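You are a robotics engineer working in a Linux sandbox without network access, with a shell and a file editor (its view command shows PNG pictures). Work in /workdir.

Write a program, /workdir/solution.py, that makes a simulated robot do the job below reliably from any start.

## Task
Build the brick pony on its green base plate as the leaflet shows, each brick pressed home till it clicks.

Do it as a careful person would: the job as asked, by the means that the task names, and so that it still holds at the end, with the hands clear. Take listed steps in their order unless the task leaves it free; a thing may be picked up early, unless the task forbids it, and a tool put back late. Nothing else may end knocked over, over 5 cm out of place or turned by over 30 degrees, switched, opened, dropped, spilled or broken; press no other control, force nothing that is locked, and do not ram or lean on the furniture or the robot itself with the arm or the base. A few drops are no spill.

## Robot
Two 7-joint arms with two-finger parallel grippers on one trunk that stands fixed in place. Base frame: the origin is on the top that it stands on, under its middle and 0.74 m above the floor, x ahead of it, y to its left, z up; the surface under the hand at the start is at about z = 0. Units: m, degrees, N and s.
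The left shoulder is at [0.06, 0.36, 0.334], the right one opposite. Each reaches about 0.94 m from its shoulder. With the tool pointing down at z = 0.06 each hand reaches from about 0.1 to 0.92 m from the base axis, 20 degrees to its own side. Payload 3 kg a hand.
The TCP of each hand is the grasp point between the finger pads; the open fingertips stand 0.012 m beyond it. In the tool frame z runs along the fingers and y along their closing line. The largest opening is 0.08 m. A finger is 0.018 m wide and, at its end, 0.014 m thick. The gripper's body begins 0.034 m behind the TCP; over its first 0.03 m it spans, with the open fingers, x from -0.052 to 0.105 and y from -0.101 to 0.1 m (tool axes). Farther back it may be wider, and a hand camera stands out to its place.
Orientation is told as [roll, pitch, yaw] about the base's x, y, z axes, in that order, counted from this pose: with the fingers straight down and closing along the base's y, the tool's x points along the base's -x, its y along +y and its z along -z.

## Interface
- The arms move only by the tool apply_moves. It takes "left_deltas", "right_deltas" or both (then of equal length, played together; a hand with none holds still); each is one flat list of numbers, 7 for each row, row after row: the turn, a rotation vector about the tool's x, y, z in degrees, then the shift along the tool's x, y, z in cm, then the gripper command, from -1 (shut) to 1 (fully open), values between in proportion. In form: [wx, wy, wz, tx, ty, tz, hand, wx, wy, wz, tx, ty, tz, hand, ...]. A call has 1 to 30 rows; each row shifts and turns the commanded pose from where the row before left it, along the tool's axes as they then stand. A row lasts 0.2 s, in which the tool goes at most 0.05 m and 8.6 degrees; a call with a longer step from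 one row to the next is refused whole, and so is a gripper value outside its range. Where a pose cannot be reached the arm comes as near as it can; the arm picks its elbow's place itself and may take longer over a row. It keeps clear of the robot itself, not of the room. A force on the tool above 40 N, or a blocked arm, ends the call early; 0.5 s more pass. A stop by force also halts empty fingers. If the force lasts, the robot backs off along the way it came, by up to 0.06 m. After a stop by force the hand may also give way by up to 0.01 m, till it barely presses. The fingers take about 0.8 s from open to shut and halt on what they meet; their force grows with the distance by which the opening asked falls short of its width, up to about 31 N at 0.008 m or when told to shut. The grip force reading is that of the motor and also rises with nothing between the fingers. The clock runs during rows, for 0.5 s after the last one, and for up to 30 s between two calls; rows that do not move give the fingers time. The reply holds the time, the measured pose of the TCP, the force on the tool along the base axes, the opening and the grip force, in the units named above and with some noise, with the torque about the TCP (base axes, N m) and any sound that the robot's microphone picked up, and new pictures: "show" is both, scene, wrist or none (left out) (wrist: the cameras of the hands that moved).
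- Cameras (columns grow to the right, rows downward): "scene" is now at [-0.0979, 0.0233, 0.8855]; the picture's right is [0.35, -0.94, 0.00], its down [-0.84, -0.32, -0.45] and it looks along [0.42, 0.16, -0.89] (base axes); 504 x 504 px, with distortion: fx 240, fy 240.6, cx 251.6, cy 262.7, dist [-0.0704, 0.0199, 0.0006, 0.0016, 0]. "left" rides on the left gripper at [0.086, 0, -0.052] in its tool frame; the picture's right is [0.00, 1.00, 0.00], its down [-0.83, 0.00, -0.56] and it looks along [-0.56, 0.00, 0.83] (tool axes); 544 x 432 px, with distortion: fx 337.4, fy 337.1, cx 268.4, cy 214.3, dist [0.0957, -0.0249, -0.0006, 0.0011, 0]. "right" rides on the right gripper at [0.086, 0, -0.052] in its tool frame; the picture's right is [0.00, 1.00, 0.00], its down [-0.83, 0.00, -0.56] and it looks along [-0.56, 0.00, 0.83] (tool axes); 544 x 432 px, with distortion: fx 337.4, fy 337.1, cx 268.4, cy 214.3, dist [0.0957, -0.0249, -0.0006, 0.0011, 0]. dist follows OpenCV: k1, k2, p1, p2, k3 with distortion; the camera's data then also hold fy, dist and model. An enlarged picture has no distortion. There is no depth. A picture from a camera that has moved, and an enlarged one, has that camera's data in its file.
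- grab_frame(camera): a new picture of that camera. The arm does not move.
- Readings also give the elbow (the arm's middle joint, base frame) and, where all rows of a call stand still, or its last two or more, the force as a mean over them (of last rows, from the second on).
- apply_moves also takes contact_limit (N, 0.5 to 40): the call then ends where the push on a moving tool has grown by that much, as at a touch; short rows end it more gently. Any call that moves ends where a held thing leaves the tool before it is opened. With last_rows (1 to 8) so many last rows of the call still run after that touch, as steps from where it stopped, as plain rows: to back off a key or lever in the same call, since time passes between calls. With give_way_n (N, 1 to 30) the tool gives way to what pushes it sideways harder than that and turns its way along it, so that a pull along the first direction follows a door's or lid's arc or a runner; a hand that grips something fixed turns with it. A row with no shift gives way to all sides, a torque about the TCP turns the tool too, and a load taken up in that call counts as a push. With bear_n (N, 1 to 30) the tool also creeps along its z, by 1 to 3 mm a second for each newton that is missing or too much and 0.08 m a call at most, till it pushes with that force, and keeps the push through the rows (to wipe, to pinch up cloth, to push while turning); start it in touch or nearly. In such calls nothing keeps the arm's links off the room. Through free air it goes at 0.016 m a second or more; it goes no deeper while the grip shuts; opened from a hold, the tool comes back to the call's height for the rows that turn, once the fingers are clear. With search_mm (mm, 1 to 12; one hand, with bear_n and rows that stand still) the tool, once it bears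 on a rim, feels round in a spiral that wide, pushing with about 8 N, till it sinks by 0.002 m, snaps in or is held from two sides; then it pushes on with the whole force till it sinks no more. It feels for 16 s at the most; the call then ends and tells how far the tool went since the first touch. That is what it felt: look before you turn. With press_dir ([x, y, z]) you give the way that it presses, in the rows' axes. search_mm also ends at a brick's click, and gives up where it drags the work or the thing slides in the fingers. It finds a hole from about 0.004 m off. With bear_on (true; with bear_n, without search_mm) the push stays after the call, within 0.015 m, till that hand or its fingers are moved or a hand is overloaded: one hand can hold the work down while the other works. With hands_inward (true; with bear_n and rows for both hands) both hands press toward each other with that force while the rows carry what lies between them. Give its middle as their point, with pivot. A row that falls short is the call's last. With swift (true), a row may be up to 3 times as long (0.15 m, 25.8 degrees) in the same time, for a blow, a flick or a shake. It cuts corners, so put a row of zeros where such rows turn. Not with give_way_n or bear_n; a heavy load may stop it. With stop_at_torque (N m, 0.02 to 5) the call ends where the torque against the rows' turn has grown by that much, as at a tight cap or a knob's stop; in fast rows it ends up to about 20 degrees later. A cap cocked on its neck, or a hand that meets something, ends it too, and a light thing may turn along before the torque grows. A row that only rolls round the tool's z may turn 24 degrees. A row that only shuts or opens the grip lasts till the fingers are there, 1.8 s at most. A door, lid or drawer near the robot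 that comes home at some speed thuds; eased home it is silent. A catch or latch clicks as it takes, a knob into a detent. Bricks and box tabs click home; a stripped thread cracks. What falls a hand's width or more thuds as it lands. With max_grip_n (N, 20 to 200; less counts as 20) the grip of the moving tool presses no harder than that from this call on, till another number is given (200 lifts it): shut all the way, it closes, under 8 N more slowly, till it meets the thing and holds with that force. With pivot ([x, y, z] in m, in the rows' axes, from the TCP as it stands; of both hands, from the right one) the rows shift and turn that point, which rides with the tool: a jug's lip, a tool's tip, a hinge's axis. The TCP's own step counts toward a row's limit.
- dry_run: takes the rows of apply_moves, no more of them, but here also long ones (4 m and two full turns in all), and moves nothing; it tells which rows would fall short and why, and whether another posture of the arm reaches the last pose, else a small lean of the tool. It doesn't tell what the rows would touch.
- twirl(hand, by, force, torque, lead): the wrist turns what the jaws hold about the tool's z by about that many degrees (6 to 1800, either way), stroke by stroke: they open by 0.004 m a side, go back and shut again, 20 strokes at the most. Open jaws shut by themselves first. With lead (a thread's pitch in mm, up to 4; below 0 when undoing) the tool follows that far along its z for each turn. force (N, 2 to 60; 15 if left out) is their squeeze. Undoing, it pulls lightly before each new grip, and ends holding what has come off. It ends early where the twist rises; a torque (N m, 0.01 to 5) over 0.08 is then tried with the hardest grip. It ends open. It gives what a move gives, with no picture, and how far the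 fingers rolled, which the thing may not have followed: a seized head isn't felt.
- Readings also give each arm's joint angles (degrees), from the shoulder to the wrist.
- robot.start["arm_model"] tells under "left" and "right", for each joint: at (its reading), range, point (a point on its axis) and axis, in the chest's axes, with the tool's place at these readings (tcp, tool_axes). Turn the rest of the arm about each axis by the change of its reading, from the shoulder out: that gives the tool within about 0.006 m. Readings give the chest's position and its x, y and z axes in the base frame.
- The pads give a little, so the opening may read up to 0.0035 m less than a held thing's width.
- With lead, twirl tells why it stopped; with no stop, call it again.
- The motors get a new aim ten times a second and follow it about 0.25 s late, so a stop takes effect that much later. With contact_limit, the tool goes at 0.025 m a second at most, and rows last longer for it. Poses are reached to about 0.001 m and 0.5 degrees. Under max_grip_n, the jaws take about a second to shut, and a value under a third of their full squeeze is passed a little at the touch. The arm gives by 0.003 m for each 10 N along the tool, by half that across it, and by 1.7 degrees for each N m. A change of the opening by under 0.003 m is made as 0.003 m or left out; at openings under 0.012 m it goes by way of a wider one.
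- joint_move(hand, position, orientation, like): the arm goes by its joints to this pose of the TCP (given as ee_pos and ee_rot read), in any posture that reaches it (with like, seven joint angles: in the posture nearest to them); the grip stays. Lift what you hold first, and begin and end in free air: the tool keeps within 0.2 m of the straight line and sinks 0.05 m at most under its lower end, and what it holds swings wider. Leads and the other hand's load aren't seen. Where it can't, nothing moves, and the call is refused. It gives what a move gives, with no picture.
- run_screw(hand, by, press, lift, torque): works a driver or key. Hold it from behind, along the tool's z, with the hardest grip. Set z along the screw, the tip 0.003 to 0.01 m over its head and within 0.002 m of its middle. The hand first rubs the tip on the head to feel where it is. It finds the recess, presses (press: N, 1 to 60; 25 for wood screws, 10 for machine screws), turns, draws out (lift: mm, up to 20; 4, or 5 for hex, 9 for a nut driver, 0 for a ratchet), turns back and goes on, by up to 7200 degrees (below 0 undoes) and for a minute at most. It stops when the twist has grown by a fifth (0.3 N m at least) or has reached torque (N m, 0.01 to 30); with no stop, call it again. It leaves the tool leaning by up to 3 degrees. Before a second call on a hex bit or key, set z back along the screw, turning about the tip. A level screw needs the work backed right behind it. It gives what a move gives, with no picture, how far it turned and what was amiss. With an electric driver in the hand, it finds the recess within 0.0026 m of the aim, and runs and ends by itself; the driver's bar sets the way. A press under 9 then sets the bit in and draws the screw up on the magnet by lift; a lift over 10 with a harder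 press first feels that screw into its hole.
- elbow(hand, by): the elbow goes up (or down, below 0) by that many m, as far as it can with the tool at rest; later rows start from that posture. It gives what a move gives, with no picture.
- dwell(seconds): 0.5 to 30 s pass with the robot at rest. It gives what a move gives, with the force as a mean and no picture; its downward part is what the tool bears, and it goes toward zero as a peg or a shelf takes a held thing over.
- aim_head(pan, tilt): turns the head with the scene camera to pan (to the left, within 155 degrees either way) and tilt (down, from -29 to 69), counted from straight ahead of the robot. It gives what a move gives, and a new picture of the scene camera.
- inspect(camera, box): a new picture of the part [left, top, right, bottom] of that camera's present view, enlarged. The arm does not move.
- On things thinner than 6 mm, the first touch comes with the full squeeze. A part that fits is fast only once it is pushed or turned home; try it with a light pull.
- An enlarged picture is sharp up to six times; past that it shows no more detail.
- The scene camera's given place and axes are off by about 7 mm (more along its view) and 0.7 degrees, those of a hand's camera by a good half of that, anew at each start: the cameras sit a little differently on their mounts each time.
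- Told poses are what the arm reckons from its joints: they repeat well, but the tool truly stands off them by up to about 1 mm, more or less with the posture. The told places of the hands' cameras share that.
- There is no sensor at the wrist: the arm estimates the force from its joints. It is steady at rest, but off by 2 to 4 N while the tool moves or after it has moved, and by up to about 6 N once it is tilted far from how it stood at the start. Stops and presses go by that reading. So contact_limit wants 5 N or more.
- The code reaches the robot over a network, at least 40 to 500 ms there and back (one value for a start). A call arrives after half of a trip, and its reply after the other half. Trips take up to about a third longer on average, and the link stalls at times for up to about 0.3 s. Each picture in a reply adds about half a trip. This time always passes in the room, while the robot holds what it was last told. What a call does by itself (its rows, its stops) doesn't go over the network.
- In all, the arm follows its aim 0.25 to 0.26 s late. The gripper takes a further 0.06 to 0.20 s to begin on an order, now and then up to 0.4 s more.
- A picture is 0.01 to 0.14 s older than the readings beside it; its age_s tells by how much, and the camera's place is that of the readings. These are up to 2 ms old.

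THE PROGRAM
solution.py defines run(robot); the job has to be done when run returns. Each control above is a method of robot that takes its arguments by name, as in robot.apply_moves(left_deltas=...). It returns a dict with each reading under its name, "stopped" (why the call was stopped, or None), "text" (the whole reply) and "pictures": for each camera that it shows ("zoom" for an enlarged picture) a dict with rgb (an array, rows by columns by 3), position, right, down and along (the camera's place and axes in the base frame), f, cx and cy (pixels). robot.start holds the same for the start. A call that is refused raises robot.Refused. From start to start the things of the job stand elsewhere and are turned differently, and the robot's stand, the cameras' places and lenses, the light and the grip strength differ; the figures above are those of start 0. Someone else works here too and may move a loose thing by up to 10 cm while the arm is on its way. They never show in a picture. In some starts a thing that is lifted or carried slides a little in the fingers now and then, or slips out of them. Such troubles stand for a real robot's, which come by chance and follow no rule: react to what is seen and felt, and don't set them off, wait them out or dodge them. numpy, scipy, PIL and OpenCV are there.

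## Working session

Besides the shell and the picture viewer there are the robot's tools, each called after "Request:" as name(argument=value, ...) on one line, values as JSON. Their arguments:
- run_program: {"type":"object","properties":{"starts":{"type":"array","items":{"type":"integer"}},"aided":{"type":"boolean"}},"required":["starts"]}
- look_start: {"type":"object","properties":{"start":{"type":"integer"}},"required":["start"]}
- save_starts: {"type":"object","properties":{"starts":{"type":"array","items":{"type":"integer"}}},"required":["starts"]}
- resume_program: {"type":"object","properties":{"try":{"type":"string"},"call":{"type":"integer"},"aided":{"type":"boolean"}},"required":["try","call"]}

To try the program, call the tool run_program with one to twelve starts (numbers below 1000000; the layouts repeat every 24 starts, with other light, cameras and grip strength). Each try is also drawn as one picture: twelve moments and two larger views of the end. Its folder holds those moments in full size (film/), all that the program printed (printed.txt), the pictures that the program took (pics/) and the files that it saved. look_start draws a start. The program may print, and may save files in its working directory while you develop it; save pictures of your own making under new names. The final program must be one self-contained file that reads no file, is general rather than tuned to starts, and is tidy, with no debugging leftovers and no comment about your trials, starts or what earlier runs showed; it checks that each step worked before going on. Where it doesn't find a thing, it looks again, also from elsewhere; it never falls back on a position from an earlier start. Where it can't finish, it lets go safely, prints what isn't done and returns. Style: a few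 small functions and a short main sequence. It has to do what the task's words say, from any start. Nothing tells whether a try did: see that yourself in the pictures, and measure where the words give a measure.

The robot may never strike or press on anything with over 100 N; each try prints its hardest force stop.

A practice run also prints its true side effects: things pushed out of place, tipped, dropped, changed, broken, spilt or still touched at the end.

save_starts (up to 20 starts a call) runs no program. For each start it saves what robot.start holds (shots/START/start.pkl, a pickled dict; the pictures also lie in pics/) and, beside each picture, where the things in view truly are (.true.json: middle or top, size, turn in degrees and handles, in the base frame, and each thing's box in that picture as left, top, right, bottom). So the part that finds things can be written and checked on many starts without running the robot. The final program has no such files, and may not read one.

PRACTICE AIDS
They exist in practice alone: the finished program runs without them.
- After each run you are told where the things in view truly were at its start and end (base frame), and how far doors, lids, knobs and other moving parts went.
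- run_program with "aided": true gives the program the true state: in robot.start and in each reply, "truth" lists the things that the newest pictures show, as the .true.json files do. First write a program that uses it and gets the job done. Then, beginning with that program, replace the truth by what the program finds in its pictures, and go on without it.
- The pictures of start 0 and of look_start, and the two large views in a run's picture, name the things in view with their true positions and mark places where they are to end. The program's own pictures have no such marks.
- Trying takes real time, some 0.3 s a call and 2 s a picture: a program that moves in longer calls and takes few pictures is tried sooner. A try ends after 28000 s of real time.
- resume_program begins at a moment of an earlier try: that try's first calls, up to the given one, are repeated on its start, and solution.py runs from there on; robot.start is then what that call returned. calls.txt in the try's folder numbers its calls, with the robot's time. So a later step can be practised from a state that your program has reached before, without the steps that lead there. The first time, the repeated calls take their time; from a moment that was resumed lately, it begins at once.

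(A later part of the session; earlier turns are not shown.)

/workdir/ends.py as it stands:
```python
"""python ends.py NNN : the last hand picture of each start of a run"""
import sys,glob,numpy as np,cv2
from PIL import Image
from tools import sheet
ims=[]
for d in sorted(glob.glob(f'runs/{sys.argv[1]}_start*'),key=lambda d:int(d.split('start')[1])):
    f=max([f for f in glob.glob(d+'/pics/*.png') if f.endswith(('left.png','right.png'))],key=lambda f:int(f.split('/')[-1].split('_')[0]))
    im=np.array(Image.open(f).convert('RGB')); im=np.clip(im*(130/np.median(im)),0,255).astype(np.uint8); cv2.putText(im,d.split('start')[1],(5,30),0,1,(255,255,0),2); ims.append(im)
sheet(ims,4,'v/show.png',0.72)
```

Request:
run_program(starts=[180,181,182,183,184,185,186,187,188,189,190,191])

```text
start 180: the program ran to its end; ended at 1573 s after 753 calls; force stops 1, the hardest at 40 N; side effects: none; picture: runs/056_start180/film.png
truly, at the start (base frame, m): green base plate middle [0.214, 0.325, 0.005], turned -100.0 degrees; orange round brick middle [0.168, 0.11, 0.012], turned -65.0 degrees; red round brick middle [0.366, 0.166, 0.012], turned -22.0 degrees; brown two-by-two brick middle [0.312, 0.346, 0.012], turned 21.0 degrees; brown two-by-two brick middle [0.329, 0.405, 0.012], turned 95.0 degrees; white two-by-two brick middle [0.332, -0.17, 0.012], turned 56.0 degrees; white two-by-two brick middle [0.171, -0.018, 0.012], turned 10.0 degrees; white two-by-six brick middle [0.095, -0.184, 0.012], turned 84.0 degrees; white two-by-three brick middle [0.43, 0.338, 0.012], turned -62.0 degrees; blue two-by-two brick middle [0.276, 0.202, 0.012], turned -72.0 degrees; pink two-by-two sloped brick middle [0.479, 0.44, 0.012], turned 122.0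 degrees; yellow two-by-two building tile middle [0.112, -0.06, 0.003], turned -40.0 degrees; white two-by-two brick middle [0.349, 0.483, 0.012], turned -45.0 degrees; white two-by-three brick middle [0.356, 0.583, 0.012], turned -142.0 degrees; pink two-by-two sloped brick middle [0.286, 0.566, 0.012], turned 166.0 degrees; white one-by-two brick middle [0.269, 0.615, 0.012], turned -177.0 degrees
truly, at the end (base frame, m): green base plate middle [0.351, 0.151, 0.005], turned -101.0 degrees; orange round brick middle [0.395, 0.207, 0.018], turned -101.0 degrees; red round brick middle [0.307, 0.095, 0.018], turned -102.0 degrees; brown two-by-two brick middle [0.345, 0.12, 0.018], turned 78.0 degrees; brown two-by-two brick middle [0.358, 0.182, 0.018], turned 78.0 degrees; white two-by-two brick middle [0.345, 0.12, 0.037], turned 78.0 degrees; white two-by-two brick middle [0.358, 0.182, 0.037], turned 78.0 degrees; white two-by-six brick middle [0.351, 0.151, 0.057], turned 79.0 degrees; white two-by-three brick middle [0.343, 0.112, 0.076], turned -101.0 degrees; blue two-by-two brick middle [0.351, 0.151, 0.076], turned 79.0 degrees; white two-by-two brick middle [0.358, 0.182, 0.095], turned -12.0 degrees; pink two-by-two sloped brick middle [0.339, 0.088, 0.095], turned -102.0 degrees; yellow two-by-two building tile middle [0.351, 0.151, 0.086], turned -12.0 degrees; white two-by-two brick middle [0.358, 0.182, 0.076], turned -102.0 degrees; white two-by-three brick middle [0.36, 0.19, 0.114], turned 79.0 degrees; pink two-by-two sloped brick middle [0.355, 0.167, 0.133], turned -101.0 degrees

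start 181: the program ran to its end; ended at 1792 s after 893 calls; force stops 0; side effects: none; picture: runs/056_start181/film.png
truly, at the start (base frame, m): green base plate middle [0.411, -0.062, 0.005], turned -46.0 degrees; orange round brick middle [0.362, 0.267, 0.012], turned -21.0 degrees; red round brick middle [0.148, 0.176, 0.012], turned 162.0 degrees; brown two-by-two brick middle [0.51, 0.331, 0.012], turned 162.0 degrees; brown two-by-two brick middle [0.284, 0.379, 0.012], turned 120.0 degrees; white two-by-two brick middle [0.243, 0.04, 0.012], turned -158.0 degrees; white two-by-two brick middle [0.45, -0.32, 0.012], turned 33.0 degrees; white two-by-six brick middle [0.118, -0.187, 0.012], turned -42.0 degrees; blue two-by-two brick middle [0.259, -0.394, 0.012], turned -39.0 degrees; white two-by-two brick middle [0.374, 0.094, 0.012], turned 8.0 degrees; pink two-by-two sloped brick middle [0.34, 0.191, 0.012], turned 143.0 degrees; yellow two-by-two building tile middle [0.275, -0.044, 0.003], turned -107.0 degrees; white two-by-two brick middle [0.21, 0.114, 0.012], turned 164.0 degrees; white two-by-three brick middle [0.147, 0.066, 0.012], turned -180.0 degrees; pink two-by-two sloped brick middle [0.189, 0.285, 0.012], turned 165.0 degrees; white one-by-two brick middle [0.3, 0.13, 0.012], turned -101.0 degrees
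truly, at the end (base frame, m): green base plate middle [0.415, -0.064, 0.005], turned -45.0 degrees; orange round brick middle [0.393, 0.004, 0.018], turned -45.0 degrees; red round brick middle [0.437, -0.132, 0.018], turned 135.0 degrees; brown two-by-two brick middle [0.438, -0.087, 0.018], turned 135.0 degrees; brown two-by-two brick middle [0.393, -0.041, 0.018], turned 45.0 degrees; white two-by-two brick middle [0.438, -0.087, 0.037], turned -135.0 degrees; white two-by-two brick middle [0.393, -0.042, 0.095], turned 45.0 degrees; white two-by-six brick middle [0.415, -0.064, 0.057], turned -45.0 degrees; white two-by-three brick middle [0.387, -0.036, 0.114], turned 134.0 degrees; blue two-by-two brick middle [0.415, -0.064, 0.076], turned 45.0 degrees; white two-by-two brick middle [0.393, -0.041, 0.037], turned -45.0 degrees; pink two-by-two sloped brick middle [0.46, -0.11, 0.095], turned -45.0 degrees; yellow two-by-two building tile middle [0.415, -0.064, 0.087], turned -135.0 degrees; white two-by-two brick middle [0.393, -0.042, 0.076], turned 135.0 degrees; white two-by-three brick middle [0.443, -0.093, 0.076], turned 135.0 degrees; pink two-by-two sloped brick middle [0.404, -0.053, 0.133], turned -45.0 degrees

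start 182: the program ran to its end; ended at 1997 s after 921 calls; force stops 0; side effects: none; picture: runs/056_start182/film.png
truly, at the start (base frame, m): green base plate middle [0.411, -0.223, 0.005], turned -84.0 degrees; orange round brick middle [0.466, 0.057, 0.012], turned 126.0 degrees; red round brick middle [0.447, 0.241, 0.012], turned 18.0 degrees; brown two-by-two brick middle [0.291, 0.18, 0.012], turned -125.0 degrees; brown two-by-two brick middle [0.319, 0.296, 0.012], turned -156.0 degrees; white two-by-two brick middle [0.307, -0.305, 0.012], turned -105.0 degrees; white two-by-two brick middle [0.264, -0.129, 0.012], turned -155.0 degrees; white two-by-six brick middle [0.303, 0.017, 0.012], turned 36.0 degrees; white two-by-three brick middle [0.481, 0.144, 0.012], turned -74.0 degrees; blue two-by-two brick middle [0.301, -0.436, 0.012], turned -50.0 degrees; white two-by-two brick middle [0.184, 0.155, 0.012], turned 1.0 degrees; pink two-by-two sloped brick middle [0.361, 0.158, 0.012], turned 37.0 degrees; yellow two-by-two building tile middle [0.444, -0.07, 0.003], turned -104.0 degrees; white two-by-two brick middle [0.375, 0.4, 0.012], turned -75.0 degrees; white two-by-three brick middle [0.208, 0.086, 0.012], turned 131.0 degrees; pink two-by-two sloped brick middle [0.215, 0.35, 0.012], turned -107.0 degrees
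truly, at the end (base frame, m): green base plate middle [0.407, -0.221, 0.005], turned -81.0 degrees; orange round brick middle [0.429, -0.153, 0.018], turned 99.0 degrees; red round brick middle [0.385, -0.289, 0.018], turned 9.0 degrees; brown two-by-two brick middle [0.411, -0.253, 0.018], turned -171.0 degrees; brown two-by-two brick middle [0.402, -0.189, 0.018], turned 99.0 degrees; white two-by-two brick middle [0.402, -0.189, 0.095], turned -171.0 degrees; white two-by-two brick middle [0.411, -0.253, 0.037], turned -171.0 degrees; white two-by-six brick middle [0.407, -0.221, 0.057], turned 99.0 degrees; white two-by-three brick middle [0.401, -0.181, 0.114], turned -81.0 degrees; blue two-by-two brick middle [0.407, -0.221, 0.076], turned -81.0 degrees; white two-by-two brick middle [0.402, -0.189, 0.076], turned 9.0 degrees; pink two-by-two sloped brick middle [0.416, -0.284, 0.095], turned -82.0 degrees; yellow two-by-two building tile middle [0.407, -0.221, 0.087], turned -171.0 degrees; white two-by-two brick middle [0.402, -0.189, 0.037], turned -171.0 degrees; white two-by-three brick middle [0.413, -0.261, 0.076], turned 99.0 degrees; pink two-by-two sloped brick middle [0.405, -0.205, 0.133], turned -81.0 degrees

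start 183: the program ran to its end; ended at 1304 s after 674 calls; force stops 0; side effects: none; picture: runs/056_start183/film.png
truly, at the start (base frame, m): green base plate middle [0.185, -0.197, 0.005], turned 22.0 degrees; orange round brick middle [0.435, -0.141, 0.012], turned -66.0 degrees; red round brick middle [0.324, 0.261, 0.012], turned 104.0 degrees; brown two-by-two brick middle [0.519, 0.119, 0.012], turned -9.0 degrees; brown two-by-two brick middle [0.208, 0.194, 0.012], turned -115.0 degrees; white two-by-two brick middle [0.404, -0.368, 0.012], turned -22.0 degrees; white two-by-two brick middle [0.344, -0.197, 0.012], turned -8.0 degrees; white two-by-six brick middle [0.35, -0.348, 0.012], turned 92.0 degrees; white two-by-three brick middle [0.268, 0.123, 0.012], turned 131.0 degrees; blue two-by-two brick middle [0.403, -0.256, 0.012], turned -22.0 degrees; white two-by-two brick middle [0.261, 0.006, 0.012], turned -123.0 degrees; pink two-by-two sloped brick middle [0.311, 0.192, 0.012], turned -87.0 degrees; yellow two-by-two building tile middle [0.276, -0.343, 0.003], turned 175.0 degrees; white two-by-two brick middle [0.143, 0.209, 0.012], turned -104.0 degrees; white two-by-three brick middle [0.329, -0.122, 0.012], turned 35.0 degrees; pink two-by-two sloped brick middle [0.41, -0.048, 0.012], turned -118.0 degrees
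truly, at the end (base frame, m): green base plate middle [0.379, -0.033, 0.005], turned 21.0 degrees; red round brick middle [0.308, -0.025, 0.018], turned 111.0 degrees; brown two-by-two brick middle [0.409, -0.021, 0.018], turned -69.0 degrees; brown two-by-two brick middle [0.349, -0.044, 0.018], turned -159.0 degrees; white two-by-two brick middle [0.349, -0.044, 0.037], turned 21.0 degrees; white two-by-two brick middle [0.409, -0.021, 0.076], turned 21.0 degrees; white two-by-six brick middle [0.379, -0.033, 0.057], turned 21.0 degrees; white two-by-three brick middle [0.417, -0.018, 0.114], turned 21.0 degrees; blue two-by-two brick middle [0.379, -0.033, 0.076], turned 21.0 degrees; white two-by-two brick middle [0.409, -0.021, 0.037], turned -70.0 degrees; pink two-by-two sloped brick middle [0.395, -0.027, 0.134], turned -160.0 degrees; yellow two-by-two building tile middle [0.379, -0.033, 0.087], turned 111.0 degrees; white two-by-two brick middle [0.41, -0.021, 0.095], turned 21.0 degrees; white two-by-three brick middle [0.342, -0.047, 0.076], turned -159.0 degrees; pink two-by-two sloped brick middle [0.32, -0.055, 0.095], turned -159.0 degrees; white one-by-two brick middle [0.417, -0.018, 0.133], turned 110.0 degrees

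start 184: the program ran to its end; ended at 1364 s after 727 calls; force stops 0; side effects: none; picture: runs/056_start184/film.png
truly, at the start (base frame, m): green base plate middle [0.314, -0.114, 0.005], turned -82.0 degrees; orange round brick middle [0.47, -0.204, 0.012], turned 34.0 degrees; red round brick middle [0.26, 0.098, 0.012], turned -68.0 degrees; brown two-by-two brick middle [0.214, 0.226, 0.012], turned -159.0 degrees; brown two-by-two brick middle [0.191, 0.149, 0.012], turned -52.0 degrees; white two-by-two brick middle [0.327, -0.471, 0.012], turned -123.0 degrees; white two-by-two brick middle [0.312, -0.302, 0.012], turned 111.0 degrees; white two-by-six brick middle [0.158, -0.149, 0.012], turned -30.0 degrees; white two-by-three brick middle [0.422, -0.082, 0.012], turned 31.0 degrees; blue two-by-two brick middle [0.381, -0.281, 0.012], turned -48.0 degrees; white two-by-two brick middle [0.396, 0.228, 0.012], turned 64.0 degrees; pink two-by-two sloped brick middle [0.442, 0.051, 0.012], turned -116.0 degrees; yellow two-by-two building tile middle [0.491, -0.548, 0.003], turned -159.0 degrees; white two-by-two brick middle [0.274, 0.288, 0.012], turned 135.0 degrees; white two-by-three brick middle [0.281, 0.016, 0.012], turned 112.0 degrees; pink two-by-two sloped brick middle [0.402, 0.115, 0.012], turned -5.0 degrees
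truly, at the end (base frame, m): green base plate middle [0.309, -0.111, 0.005], turned -80.0 degrees; orange round brick middle [0.329, -0.043, 0.018], turned 10.0 degrees; red round brick middle [0.289, -0.18, 0.018], turned -80.0 degrees; brown two-by-two brick middle [0.304, -0.08, 0.018], turned 100.0 degrees; brown two-by-two brick middle [0.315, -0.143, 0.018], turned -80.0 degrees; white two-by-two brick middle [0.304, -0.08, 0.037], turned 10.0 degrees; white two-by-two brick middle [0.304, -0.08, 0.076], turned 10.0 degrees; white two-by-six brick middle [0.309, -0.111, 0.057], turned -80.0 degrees; white two-by-three brick middle [0.302, -0.072, 0.114], turned -80.0 degrees; blue two-by-two brick middle [0.309, -0.111, 0.076], turned -80.0 degrees; white two-by-two brick middle [0.315, -0.143, 0.037], turned 10.0 degrees; pink two-by-two sloped brick middle [0.306, -0.095, 0.133], turned -80.0 degrees; yellow two-by-two building tile middle [0.309, -0.111, 0.087], turned -80.0 degrees; white two-by-two brick middle [0.304, -0.08, 0.095], turned -80.0 degrees; white two-by-three brick middle [0.316, -0.151, 0.076], turned 100.0 degrees; pink two-by-two sloped brick middle [0.321, -0.174, 0.095], turned -80.0 degrees

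start 185: the program ran to its end; ended at 1824 s after 881 calls; force stops 0; side effects: none; picture: runs/056_start185/film.png
truly, at the start (base frame, m): green base plate middle [0.285, -0.188, 0.005], turned 83.0 degrees; orange round brick middle [0.29, 0.198, 0.012], turned 151.0 degrees; red round brick middle [0.33, 0.004, 0.012], turned -155.0 degrees; brown two-by-two brick middle [0.223, 0.07, 0.012], turned 36.0 degrees; brown two-by-two brick middle [0.367, 0.17, 0.012], turned -104.0 degrees; white two-by-two brick middle [0.364, -0.416, 0.012], turned 4.0 degrees; white two-by-two brick middle [0.168, -0.297, 0.012], turned -15.0 degrees; white two-by-three brick middle [0.303, 0.066, 0.012], turned -99.0 degrees; white two-by-two brick middle [0.161, -0.066, 0.012], turned -103.0 degrees; pink two-by-two sloped brick middle [0.436, 0.298, 0.012], turned 32.0 degrees; yellow two-by-two building tile middle [0.465, -0.112, 0.003], turned 129.0 degrees; white two-by-two brick middle [0.318, 0.387, 0.012], turned 164.0 degrees; white two-by-three brick middle [0.419, -0.031, 0.012], turned -96.0 degrees; pink two-by-two sloped brick middle [0.153, 0.118, 0.012], turned -163.0 degrees; white one-by-two brick middle [0.14, -0.195, 0.012], turned 119.0 degrees; white two-by-two sloped brick middle [0.334, -0.355, 0.012], turned 158.0 degrees
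truly, at the end (base frame, m): green base plate middle [0.372, -0.127, 0.005], turned 81.0 degrees; orange round brick middle [0.413, -0.069, 0.018], turned 81.0 degrees; red round brick middle [0.33, -0.185, 0.018], turned 171.0 degrees; brown two-by-two brick middle [0.367, -0.159, 0.018], turned -9.0 degrees; brown two-by-two brick middle [0.376, -0.095, 0.018], turned -99.0 degrees; white two-by-two brick middle [0.376, -0.095, 0.037], turned 172.0 degrees; white two-by-six brick middle [0.372, -0.127, 0.057], turned -99.0 degrees; white two-by-three brick middle [0.366, -0.167, 0.076], turned -99.0 degrees; white two-by-two brick middle [0.367, -0.159, 0.037], turned -99.0 degrees; pink two-by-two sloped brick middle [0.362, -0.19, 0.095], turned -99.0 degrees; yellow two-by-two building tile middle [0.372, -0.127, 0.086], turned 171.0 degrees; white two-by-two brick middle [0.377, -0.095, 0.076], turned 81.0 degrees; white two-by-three brick middle [0.378, -0.087, 0.114], turned -98.0 degrees; pink two-by-two sloped brick middle [0.375, -0.111, 0.133], turned -98.0 degrees; white one-by-two brick middle [0.378, -0.087, 0.133], turned 171.0 degrees; white two-by-two sloped brick middle [0.382, -0.064, 0.133], turned 81.0 degrees

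start 186: the program ran to its end; ended at 1605 s after 754 calls; force stops 0; side effects: none; picture: runs/056_start186/film.png
truly, at the start (base frame, m): green base plate middle [0.411, -0.345, 0.005], turned -95.0 degrees; orange round brick middle [0.324, 0.004, 0.012], turned 69.0 degrees; red round brick middle [0.157, -0.093, 0.012], turned -45.0 degrees; brown two-by-two brick middle [0.457, 0.142, 0.012], turned 37.0 degrees; brown two-by-two brick middle [0.27, 0.185, 0.012], turned -154.0 degrees; white two-by-two brick middle [0.211, -0.18, 0.012], turned 46.0 degrees; white two-by-two brick middle [0.09, -0.183, 0.012], turned 120.0 degrees; white two-by-six brick middle [0.274, -0.385, 0.012], turned -28.0 degrees; white two-by-three brick middle [0.113, 0.119, 0.012], turned -140.0 degrees; blue two-by-two brick middle [0.245, -0.249, 0.012], turned -41.0 degrees; white two-by-two brick middle [0.351, 0.144, 0.012], turned 103.0 degrees; pink two-by-two sloped brick middle [0.306, -0.082, 0.012], turned -132.0 degrees; white two-by-two brick middle [0.416, 0.074, 0.012], turned -131.0 degrees; white two-by-three brick middle [0.395, -0.156, 0.012], turned -171.0 degrees; pink two-by-two sloped brick middle [0.211, 0.336, 0.012], turned 98.0 degrees; white one-by-two brick middle [0.183, 0.055, 0.012], turned -57.0 degrees
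truly, at the end (base frame, m): green base plate middle [0.402, -0.184, 0.005], turned -93.0 degrees; orange round brick middle [0.438, -0.122, 0.018], turned 87.0 degrees; red round brick middle [0.366, -0.246, 0.018], turned -3.0 degrees; brown two-by-two brick middle [0.4, -0.216, 0.018], turned -3.0 degrees; brown two-by-two brick middle [0.404, -0.152, 0.018], turned 177.0 degrees; white two-by-two brick middle [0.404, -0.152, 0.076], turned 87.0 degrees; white two-by-two brick middle [0.404, -0.152, 0.095], turned 177.0 degrees; white two-by-six brick middle [0.402, -0.184, 0.057], turned -93.0 degrees; white two-by-three brick middle [0.405, -0.143, 0.114], turned -93.0 degrees; blue two-by-two brick middle [0.402, -0.184, 0.076], turned -3.0 degrees; white two-by-two brick middle [0.404, -0.152, 0.037], turned 87.0 degrees; pink two-by-two sloped brick middle [0.398, -0.248, 0.095], turned -94.0 degrees; yellow two-by-two building tile middle [0.402, -0.184, 0.087], turned 87.0 degrees; white two-by-two brick middle [0.4, -0.216, 0.037], turned 177.0 degrees; white two-by-three brick middle [0.4, -0.224, 0.076], turned 86.0 degrees; pink two-by-two sloped brick middle [0.403, -0.167, 0.134], turned -93.0 degrees

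start 187: the program ran to its end; ended at 1427 s after 753 calls; force stops 0; side effects: none; picture: runs/056_start187/film.png
truly, at the start (base frame, m): green base plate middle [0.299, -0.103, 0.005], turned -90.0 degrees; orange round brick middle [0.457, 0.101, 0.012], turned 178.0 degrees; red round brick middle [0.459, -0.121, 0.012], turned -166.0 degrees; brown two-by-two brick middle [0.471, 0.259, 0.012], turned -98.0 degrees; brown two-by-two brick middle [0.353, 0.146, 0.012], turned -10.0 degrees; white two-by-two brick middle [0.265, -0.503, 0.012], turned -139.0 degrees; white two-by-two brick middle [0.444, -0.264, 0.012], turned -159.0 degrees; white two-by-six brick middle [0.265, -0.241, 0.012], turned -140.0 degrees; white two-by-three brick middle [0.279, 0.25, 0.012], turned 142.0 degrees; blue two-by-two brick middle [0.213, -0.109, 0.012], turned 141.0 degrees; white two-by-two brick middle [0.391, -0.182, 0.012], turned -143.0 degrees; pink two-by-two sloped brick middle [0.08, 0.099, 0.012], turned 170.0 degrees; yellow two-by-two building tile middle [0.121, -0.071, 0.003], turned -163.0 degrees; white two-by-two brick middle [0.176, 0.156, 0.012], turned -49.0 degrees; white two-by-three brick middle [0.408, 0.016, 0.012], turned 179.0 degrees; pink two-by-two sloped brick middle [0.309, 0.052, 0.012], turned 13.0 degrees
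truly, at the end (base frame, m): green base plate middle [0.298, -0.105, 0.005], turned -91.0 degrees; orange round brick middle [0.332, -0.042, 0.018], turned 179.0 degrees; red round brick middle [0.265, -0.168, 0.018], turned 179.0 degrees; brown two-by-two brick middle [0.299, -0.073, 0.018], turned 179.0 degrees; brown two-by-two brick middle [0.297, -0.137, 0.018], turned -91.0 degrees; white two-by-two brick middle [0.299, -0.073, 0.095], turned 179.0 degrees; white two-by-two brick middle [0.299, -0.073, 0.037], turned -91.0 degrees; white two-by-six brick middle [0.298, -0.105, 0.057], turned -91.0 degrees; white two-by-three brick middle [0.299, -0.065, 0.114], turned 89.0 degrees; blue two-by-two brick middle [0.298, -0.105, 0.076], turned 89.0 degrees; white two-by-two brick middle [0.297, -0.137, 0.037], turned 179.0 degrees; pink two-by-two sloped brick middle [0.298, -0.089, 0.133], turned -91.0 degrees; yellow two-by-two building tile middle [0.298, -0.105, 0.087], turned 179.0 degrees; white two-by-two brick middle [0.299, -0.073, 0.076], turned -91.0 degrees; white two-by-three brick middle [0.297, -0.145, 0.076], turned 89.0 degrees; pink two-by-two sloped brick middle [0.297, -0.169, 0.095], turned -91.0 degrees

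start 188: the program ran to its end; ended at 1464 s after 730 calls; force stops 0; side effects: none; picture: runs/056_start188/film.png
truly, at the start (base frame, m): green base plate middle [0.296, -0.01, 0.005], turned 114.0 degrees; orange round brick middle [0.41, -0.141, 0.012], turned -18.0 degrees; red round brick middle [0.585, 0.221, 0.012], turned 155.0 degrees; brown two-by-two brick middle [0.314, 0.28, 0.012], turned 45.0 degrees; brown two-by-two brick middle [0.294, 0.386, 0.012], turned 7.0 degrees; white two-by-two brick middle [0.216, -0.185, 0.012], turned -61.0 degrees; white two-by-six brick middle [0.383, -0.428, 0.012], turned -51.0 degrees; white two-by-three brick middle [0.147, 0.057, 0.012], turned -145.0 degrees; blue two-by-two brick middle [0.295, -0.357, 0.012], turned 62.0 degrees; white two-by-two brick middle [0.394, 0.184, 0.012], turned 47.0 degrees; yellow two-by-two building tile middle [0.225, -0.295, 0.003], turned 83.0 degrees; white two-by-two brick middle [0.174, 0.251, 0.012], turned 120.0 degrees; white two-by-three brick middle [0.542, 0.169, 0.012], turned -1.0 degrees; pink two-by-two sloped brick middle [0.164, 0.127, 0.012], turned -66.0 degrees; white one-by-two brick middle [0.266, 0.209, 0.012], turned 12.0 degrees; white two-by-two sloped brick middle [0.318, -0.228, 0.012], turned -119.0 degrees
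truly, at the end (base frame, m): green base plate middle [0.293, -0.011, 0.005], turned 112.0 degrees; orange round brick middle [0.298, 0.06, 0.018], turned 22.0 degrees; red round brick middle [0.287, -0.083, 0.018], turned 112.0 degrees; brown two-by-two brick middle [0.281, 0.018, 0.018], turned 22.0 degrees; white two-by-two brick middle [0.281, 0.018, 0.037], turned -68.0 degrees; white two-by-six brick middle [0.293, -0.011, 0.057], turned 112.0 degrees; white two-by-three brick middle [0.278, 0.026, 0.114], turned -68.0 degrees; blue two-by-two brick middle [0.293, -0.011, 0.076], turned -158.0 degrees; pink two-by-two sloped brick middle [0.287, 0.004, 0.133], turned -68.0 degrees; yellow two-by-two building tile middle [0.293, -0.011, 0.086], turned 22.0 degrees; white two-by-three brick middle [0.308, -0.048, 0.076], turned -68.0 degrees; pink two-by-two sloped brick middle [0.317, -0.071, 0.095], turned -68.0 degrees; white one-by-two brick middle [0.278, 0.026, 0.133], turned 22.0 degrees; white two-by-two sloped brick middle [0.269, 0.048, 0.133], turned 112.0 degrees; pink two-by-two building plate middle [0.281, 0.019, 0.146], turned 112.0 degrees; white round brick middle [0.271, 0.023, 0.159], turned 164.0 degrees

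start 189: the program ran to its end; ended at 1542 s after 801 calls; force stops 0; side effects: none; picture: runs/056_start189/film.png
truly, at the start (base frame, m): green base plate middle [0.179, -0.039, 0.005], turned 9.0 degrees; orange round brick middle [0.415, 0.33, 0.012], turned -74.0 degrees; red round brick middle [0.444, -0.03, 0.012], turned -128.0 degrees; brown two-by-two brick middle [0.307, 0.476, 0.012], turned -138.0 degrees; brown two-by-two brick middle [0.473, 0.415, 0.012], turned 105.0 degrees; white two-by-two brick middle [0.338, -0.17, 0.012], turned -171.0 degrees; white two-by-two brick middle [0.247, -0.295, 0.012], turned -60.0 degrees; white two-by-six brick middle [0.136, 0.131, 0.012], turned -162.0 degrees; white two-by-three brick middle [0.182, 0.227, 0.012], turned -174.0 degrees; blue two-by-two brick middle [0.162, -0.282, 0.012], turned -75.0 degrees; white two-by-two brick middle [0.496, 0.304, 0.012], turned -71.0 degrees; pink two-by-two sloped brick middle [0.219, 0.062, 0.012], turned 90.0 degrees; yellow two-by-two building tile middle [0.299, -0.235, 0.003], turned 111.0 degrees; white two-by-three brick middle [0.239, 0.307, 0.012], turned 8.0 degrees; pink two-by-two sloped brick middle [0.203, 0.365, 0.012], turned -2.0 degrees; white one-by-two brick middle [0.415, 0.059, 0.012], turned 48.0 degrees
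truly, at the end (base frame, m): green base plate middle [0.258, -0.027, 0.005], turned 8.0 degrees; orange round brick middle [0.326, -0.05, 0.018], turned -172.0 degrees; red round brick middle [0.19, -0.005, 0.018], turned -172.0 degrees; brown two-by-two brick middle [0.289, -0.022, 0.018], turned -172.0 degrees; white two-by-two brick middle [0.289, -0.023, 0.076], turned -82.0 degrees; white two-by-six brick middle [0.258, -0.027, 0.057], turned -172.0 degrees; white two-by-three brick middle [0.218, -0.033, 0.076], turned -172.0 degrees; white two-by-two brick middle [0.289, -0.022, 0.037], turned 98.0 degrees; pink two-by-two sloped brick middle [0.194, -0.037, 0.095], turned -172.0 degrees; yellow two-by-two building tile middle [0.258, -0.027, 0.087], turned 98.0 degrees; white two-by-two brick middle [0.289, -0.023, 0.095], turned -82.0 degrees; white two-by-three brick middle [0.297, -0.021, 0.114], turned 8.0 degrees; pink two-by-two sloped brick middle [0.274, -0.025, 0.134], turned -172.0 degrees; white one-by-two brick middle [0.298, -0.021, 0.133], turned 98.0 degrees; white two-by-two sloped brick middle [0.321, -0.018, 0.133], turned 8.0 degrees; pink two-by-two building plate middle [0.29, -0.023, 0.146], turned 98.0 degrees

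start 190: the program ran to its end; ended at 2869 s after 1316 calls; force stops 0; side effects: none; picture: runs/056_start190/film.png
truly, at the start (base frame, m): green base plate middle [0.403, 0.004, 0.005], turned 43.0 degrees; orange round brick middle [0.198, -0.002, 0.012], turned 92.0 degrees; red round brick middle [0.574, 0.247, 0.012], turned -17.0 degrees; brown two-by-two brick middle [0.405, 0.472, 0.012], turned -92.0 degrees; brown two-by-two brick middle [0.526, 0.387, 0.012], turned -57.0 degrees; white two-by-two brick middle [0.405, -0.207, 0.012], turned -97.0 degrees; white two-by-two brick middle [0.448, -0.125, 0.012], turned 41.0 degrees; white two-by-six brick middle [0.265, -0.036, 0.012], turned 71.0 degrees; white two-by-three brick middle [0.461, 0.159, 0.012], turned -92.0 degrees; blue two-by-two brick middle [0.281, -0.213, 0.012], turned 66.0 degrees; white two-by-two brick middle [0.324, 0.165, 0.012], turned -140.0 degrees; pink two-by-two sloped brick middle [0.167, -0.077, 0.012], turned -95.0 degrees; yellow two-by-two building tile middle [0.211, 0.171, 0.003], turned -93.0 degrees; white two-by-two brick middle [0.197, 0.354, 0.012], turned 154.0 degrees; white two-by-three brick middle [0.474, 0.253, 0.012], turned -54.0 degrees; pink two-by-two sloped brick middle [0.134, 0.174, 0.012], turned -70.0 degrees
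truly, at the end (base frame, m): green base plate middle [0.352, -0.059, 0.005], turned 39.0 degrees; orange round brick middle [0.422, -0.044, 0.018], turned 39.0 degrees; red round brick middle [0.283, -0.074, 0.018], turned 39.0 degrees; brown two-by-two brick middle [0.328, -0.079, 0.018], turned -141.0 degrees; white two-by-two brick middle [0.328, -0.079, 0.037], turned 39.0 degrees; white two-by-six brick middle [0.352, -0.059, 0.057], turned 39.0 degrees; white two-by-three brick middle [0.384, -0.034, 0.114], turned 39.0 degrees; blue two-by-two brick middle [0.352, -0.059, 0.076], turned 129.0 degrees; pink two-by-two sloped brick middle [0.365, -0.049, 0.133], turned -141.0 degrees; yellow two-by-two building tile middle [0.352, -0.059, 0.087], turned -141.0 degrees; white two-by-three brick middle [0.321, -0.084, 0.076], turned -141.0 degrees; pink two-by-two sloped brick middle [0.303, -0.099, 0.095], turned -141.0 degrees; white two-by-two sloped brick middle [0.402, -0.019, 0.133], turned 38.0 degrees; pink two-by-two building plate middle [0.378, -0.039, 0.146], turned -51.0 degrees; white round brick middle [0.379, -0.027, 0.159], turned -87.0 degrees; white round brick middle [0.389, -0.04, 0.159], turned -77.0 degrees

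start 191: the program ran to its end; ended at 1334 s after 700 calls; force stops 0; side effects: none; picture: runs/056_start191/film.png
truly, at the start (base frame, m): green base plate middle [0.35, -0.075, 0.005], turned -108.0 degrees; orange round brick middle [0.075, 0.185, 0.012], turned 116.0 degrees; brown two-by-two brick middle [0.422, 0.206, 0.012], turned -39.0 degrees; brown two-by-two brick middle [0.298, 0.358, 0.012], turned 109.0 degrees; white two-by-two brick middle [0.1, -0.114, 0.012], turned -147.0 degrees; white two-by-two brick middle [0.369, -0.358, 0.012], turned -139.0 degrees; white two-by-six brick middle [0.478, -0.26, 0.012], turned -176.0 degrees; white two-by-three brick middle [0.276, 0.234, 0.012], turned -58.0 degrees; blue two-by-two brick middle [0.365, -0.283, 0.012], turned -179.0 degrees; white two-by-two brick middle [0.102, 0.009, 0.012], turned 3.0 degrees; pink two-by-two sloped brick middle [0.478, 0.024, 0.012], turned 66.0 degrees; yellow two-by-two building tile middle [0.231, -0.235, 0.003], turned 160.0 degrees; white two-by-two brick middle [0.371, 0.143, 0.012], turned -56.0 degrees; white two-by-three brick middle [0.296, 0.07, 0.012], turned -122.0 degrees; pink two-by-two sloped brick middle [0.452, 0.377, 0.012], turned -152.0 degrees; white one-by-two brick middle [0.223, 0.16, 0.012], turned -47.0 degrees
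truly, at the end (base frame, m): green base plate middle [0.347, -0.074, 0.005], turned -109.0 degrees; orange round brick middle [0.398, -0.024, 0.018], turned 71.0 degrees; red round brick middle [0.296, -0.124, 0.018], turned 161.0 degrees; brown two-by-two brick middle [0.337, -0.104, 0.018], turned -109.0 degrees; brown two-by-two brick middle [0.357, -0.044, 0.018], turned -19.0 degrees; white two-by-two brick middle [0.358, -0.044, 0.076], turned 161.0 degrees; white two-by-two brick middle [0.357, -0.044, 0.037], turned 161.0 degrees; white two-by-six brick middle [0.347, -0.074, 0.057], turned -109.0 degrees; white two-by-three brick middle [0.36, -0.036, 0.114], turned -109.0 degrees; blue two-by-two brick middle [0.347, -0.074, 0.076], turned 161.0 degrees; white two-by-two brick middle [0.358, -0.044, 0.095], turned 71.0 degrees; pink two-by-two sloped brick middle [0.353, -0.059, 0.133], turned -109.0 degrees; yellow two-by-two building tile middle [0.347, -0.074, 0.087], turned 161.0 degrees; white two-by-two brick middle [0.337, -0.104, 0.037], turned -109.0 degrees; white two-by-three brick middle [0.334, -0.112, 0.076], turned -109.0 degrees; pink two-by-two sloped brick middle [0.326, -0.134, 0.095], turned -109.0 degrees
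```

```bash
cd /workdir && cmp solution.py runs/056_start191/solution.py && echo same; export OMP_NUM_THREADS=1; python ends.py 056; cat t78.py; cat t83.py
```

```text
same
import glob,json,numpy as np,cv2,pv,solution as S
from PIL import Image
from tools import sheet
ims=[]
for s in range(132,144):
    fs=sorted(glob.glob(f'runs/046_start{s}/pics/*.png'),key=lambda f:int(f.split('/')[-1].split('_')[0]))
    groups=[[]]
    for f in fs:
        if f.endswith('zoom.png'): groups.append([])
        elif not f.endswith('scene.png'): groups[-1].append(f)
    groups[-1]=groups[-1][:-1]; ev=[]
    for gi,g in enumerate(groups[1:]):
        H=[S.camera_of(json.load(open(f[:-4]+'.json')))@S.inv(pv.NOM[pv.side(f)]) for f in g]
        stray=[abs((h@S.pose((0.025,0,-0.2)))[2,3])<0.002 and h[2,2]<0.99 for h in H]
        for i in range(1,len(g)):
            if stray[i] and not any(stray[max(0,i-2):i]):
                ev.append(g[i].split('/')[-1][:-4])
                for f in (g[i-1],g[i]):
                    im=np.array(Image.open(f).convert('RGB')); im=np.clip(im*(120/np.median(im)),0,255).astype(np.uint8); cv2.putText(im,f'{s} '+f.split('/')[-1][:-4],(5,40),0,1.4,(255,255,0),3); ims.append(im)
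    print(s,ev)
sheet(ims,6,'v/show.png',0.45)
import sys
rows=[l.split() for l in open(f'runs/{sys.argv[1]}/calls.txt')]
prev=0; out=''; k=0
for r in rows:
    t=float(r[1]); name=r[3]
    if name=='inspect':
        print(out); k+=1; out=f'[{k} call {r[0]} t={t}] '
    out+={'apply_moves':f'{t-prev:.1f}','dry_run':'d','grab_frame':f'P{r[0]}','inspect':'','elbow':'e','aim_head':'h'}[name]+(' '.join(r[4:]))+' '
    prev=t
print(out)
```

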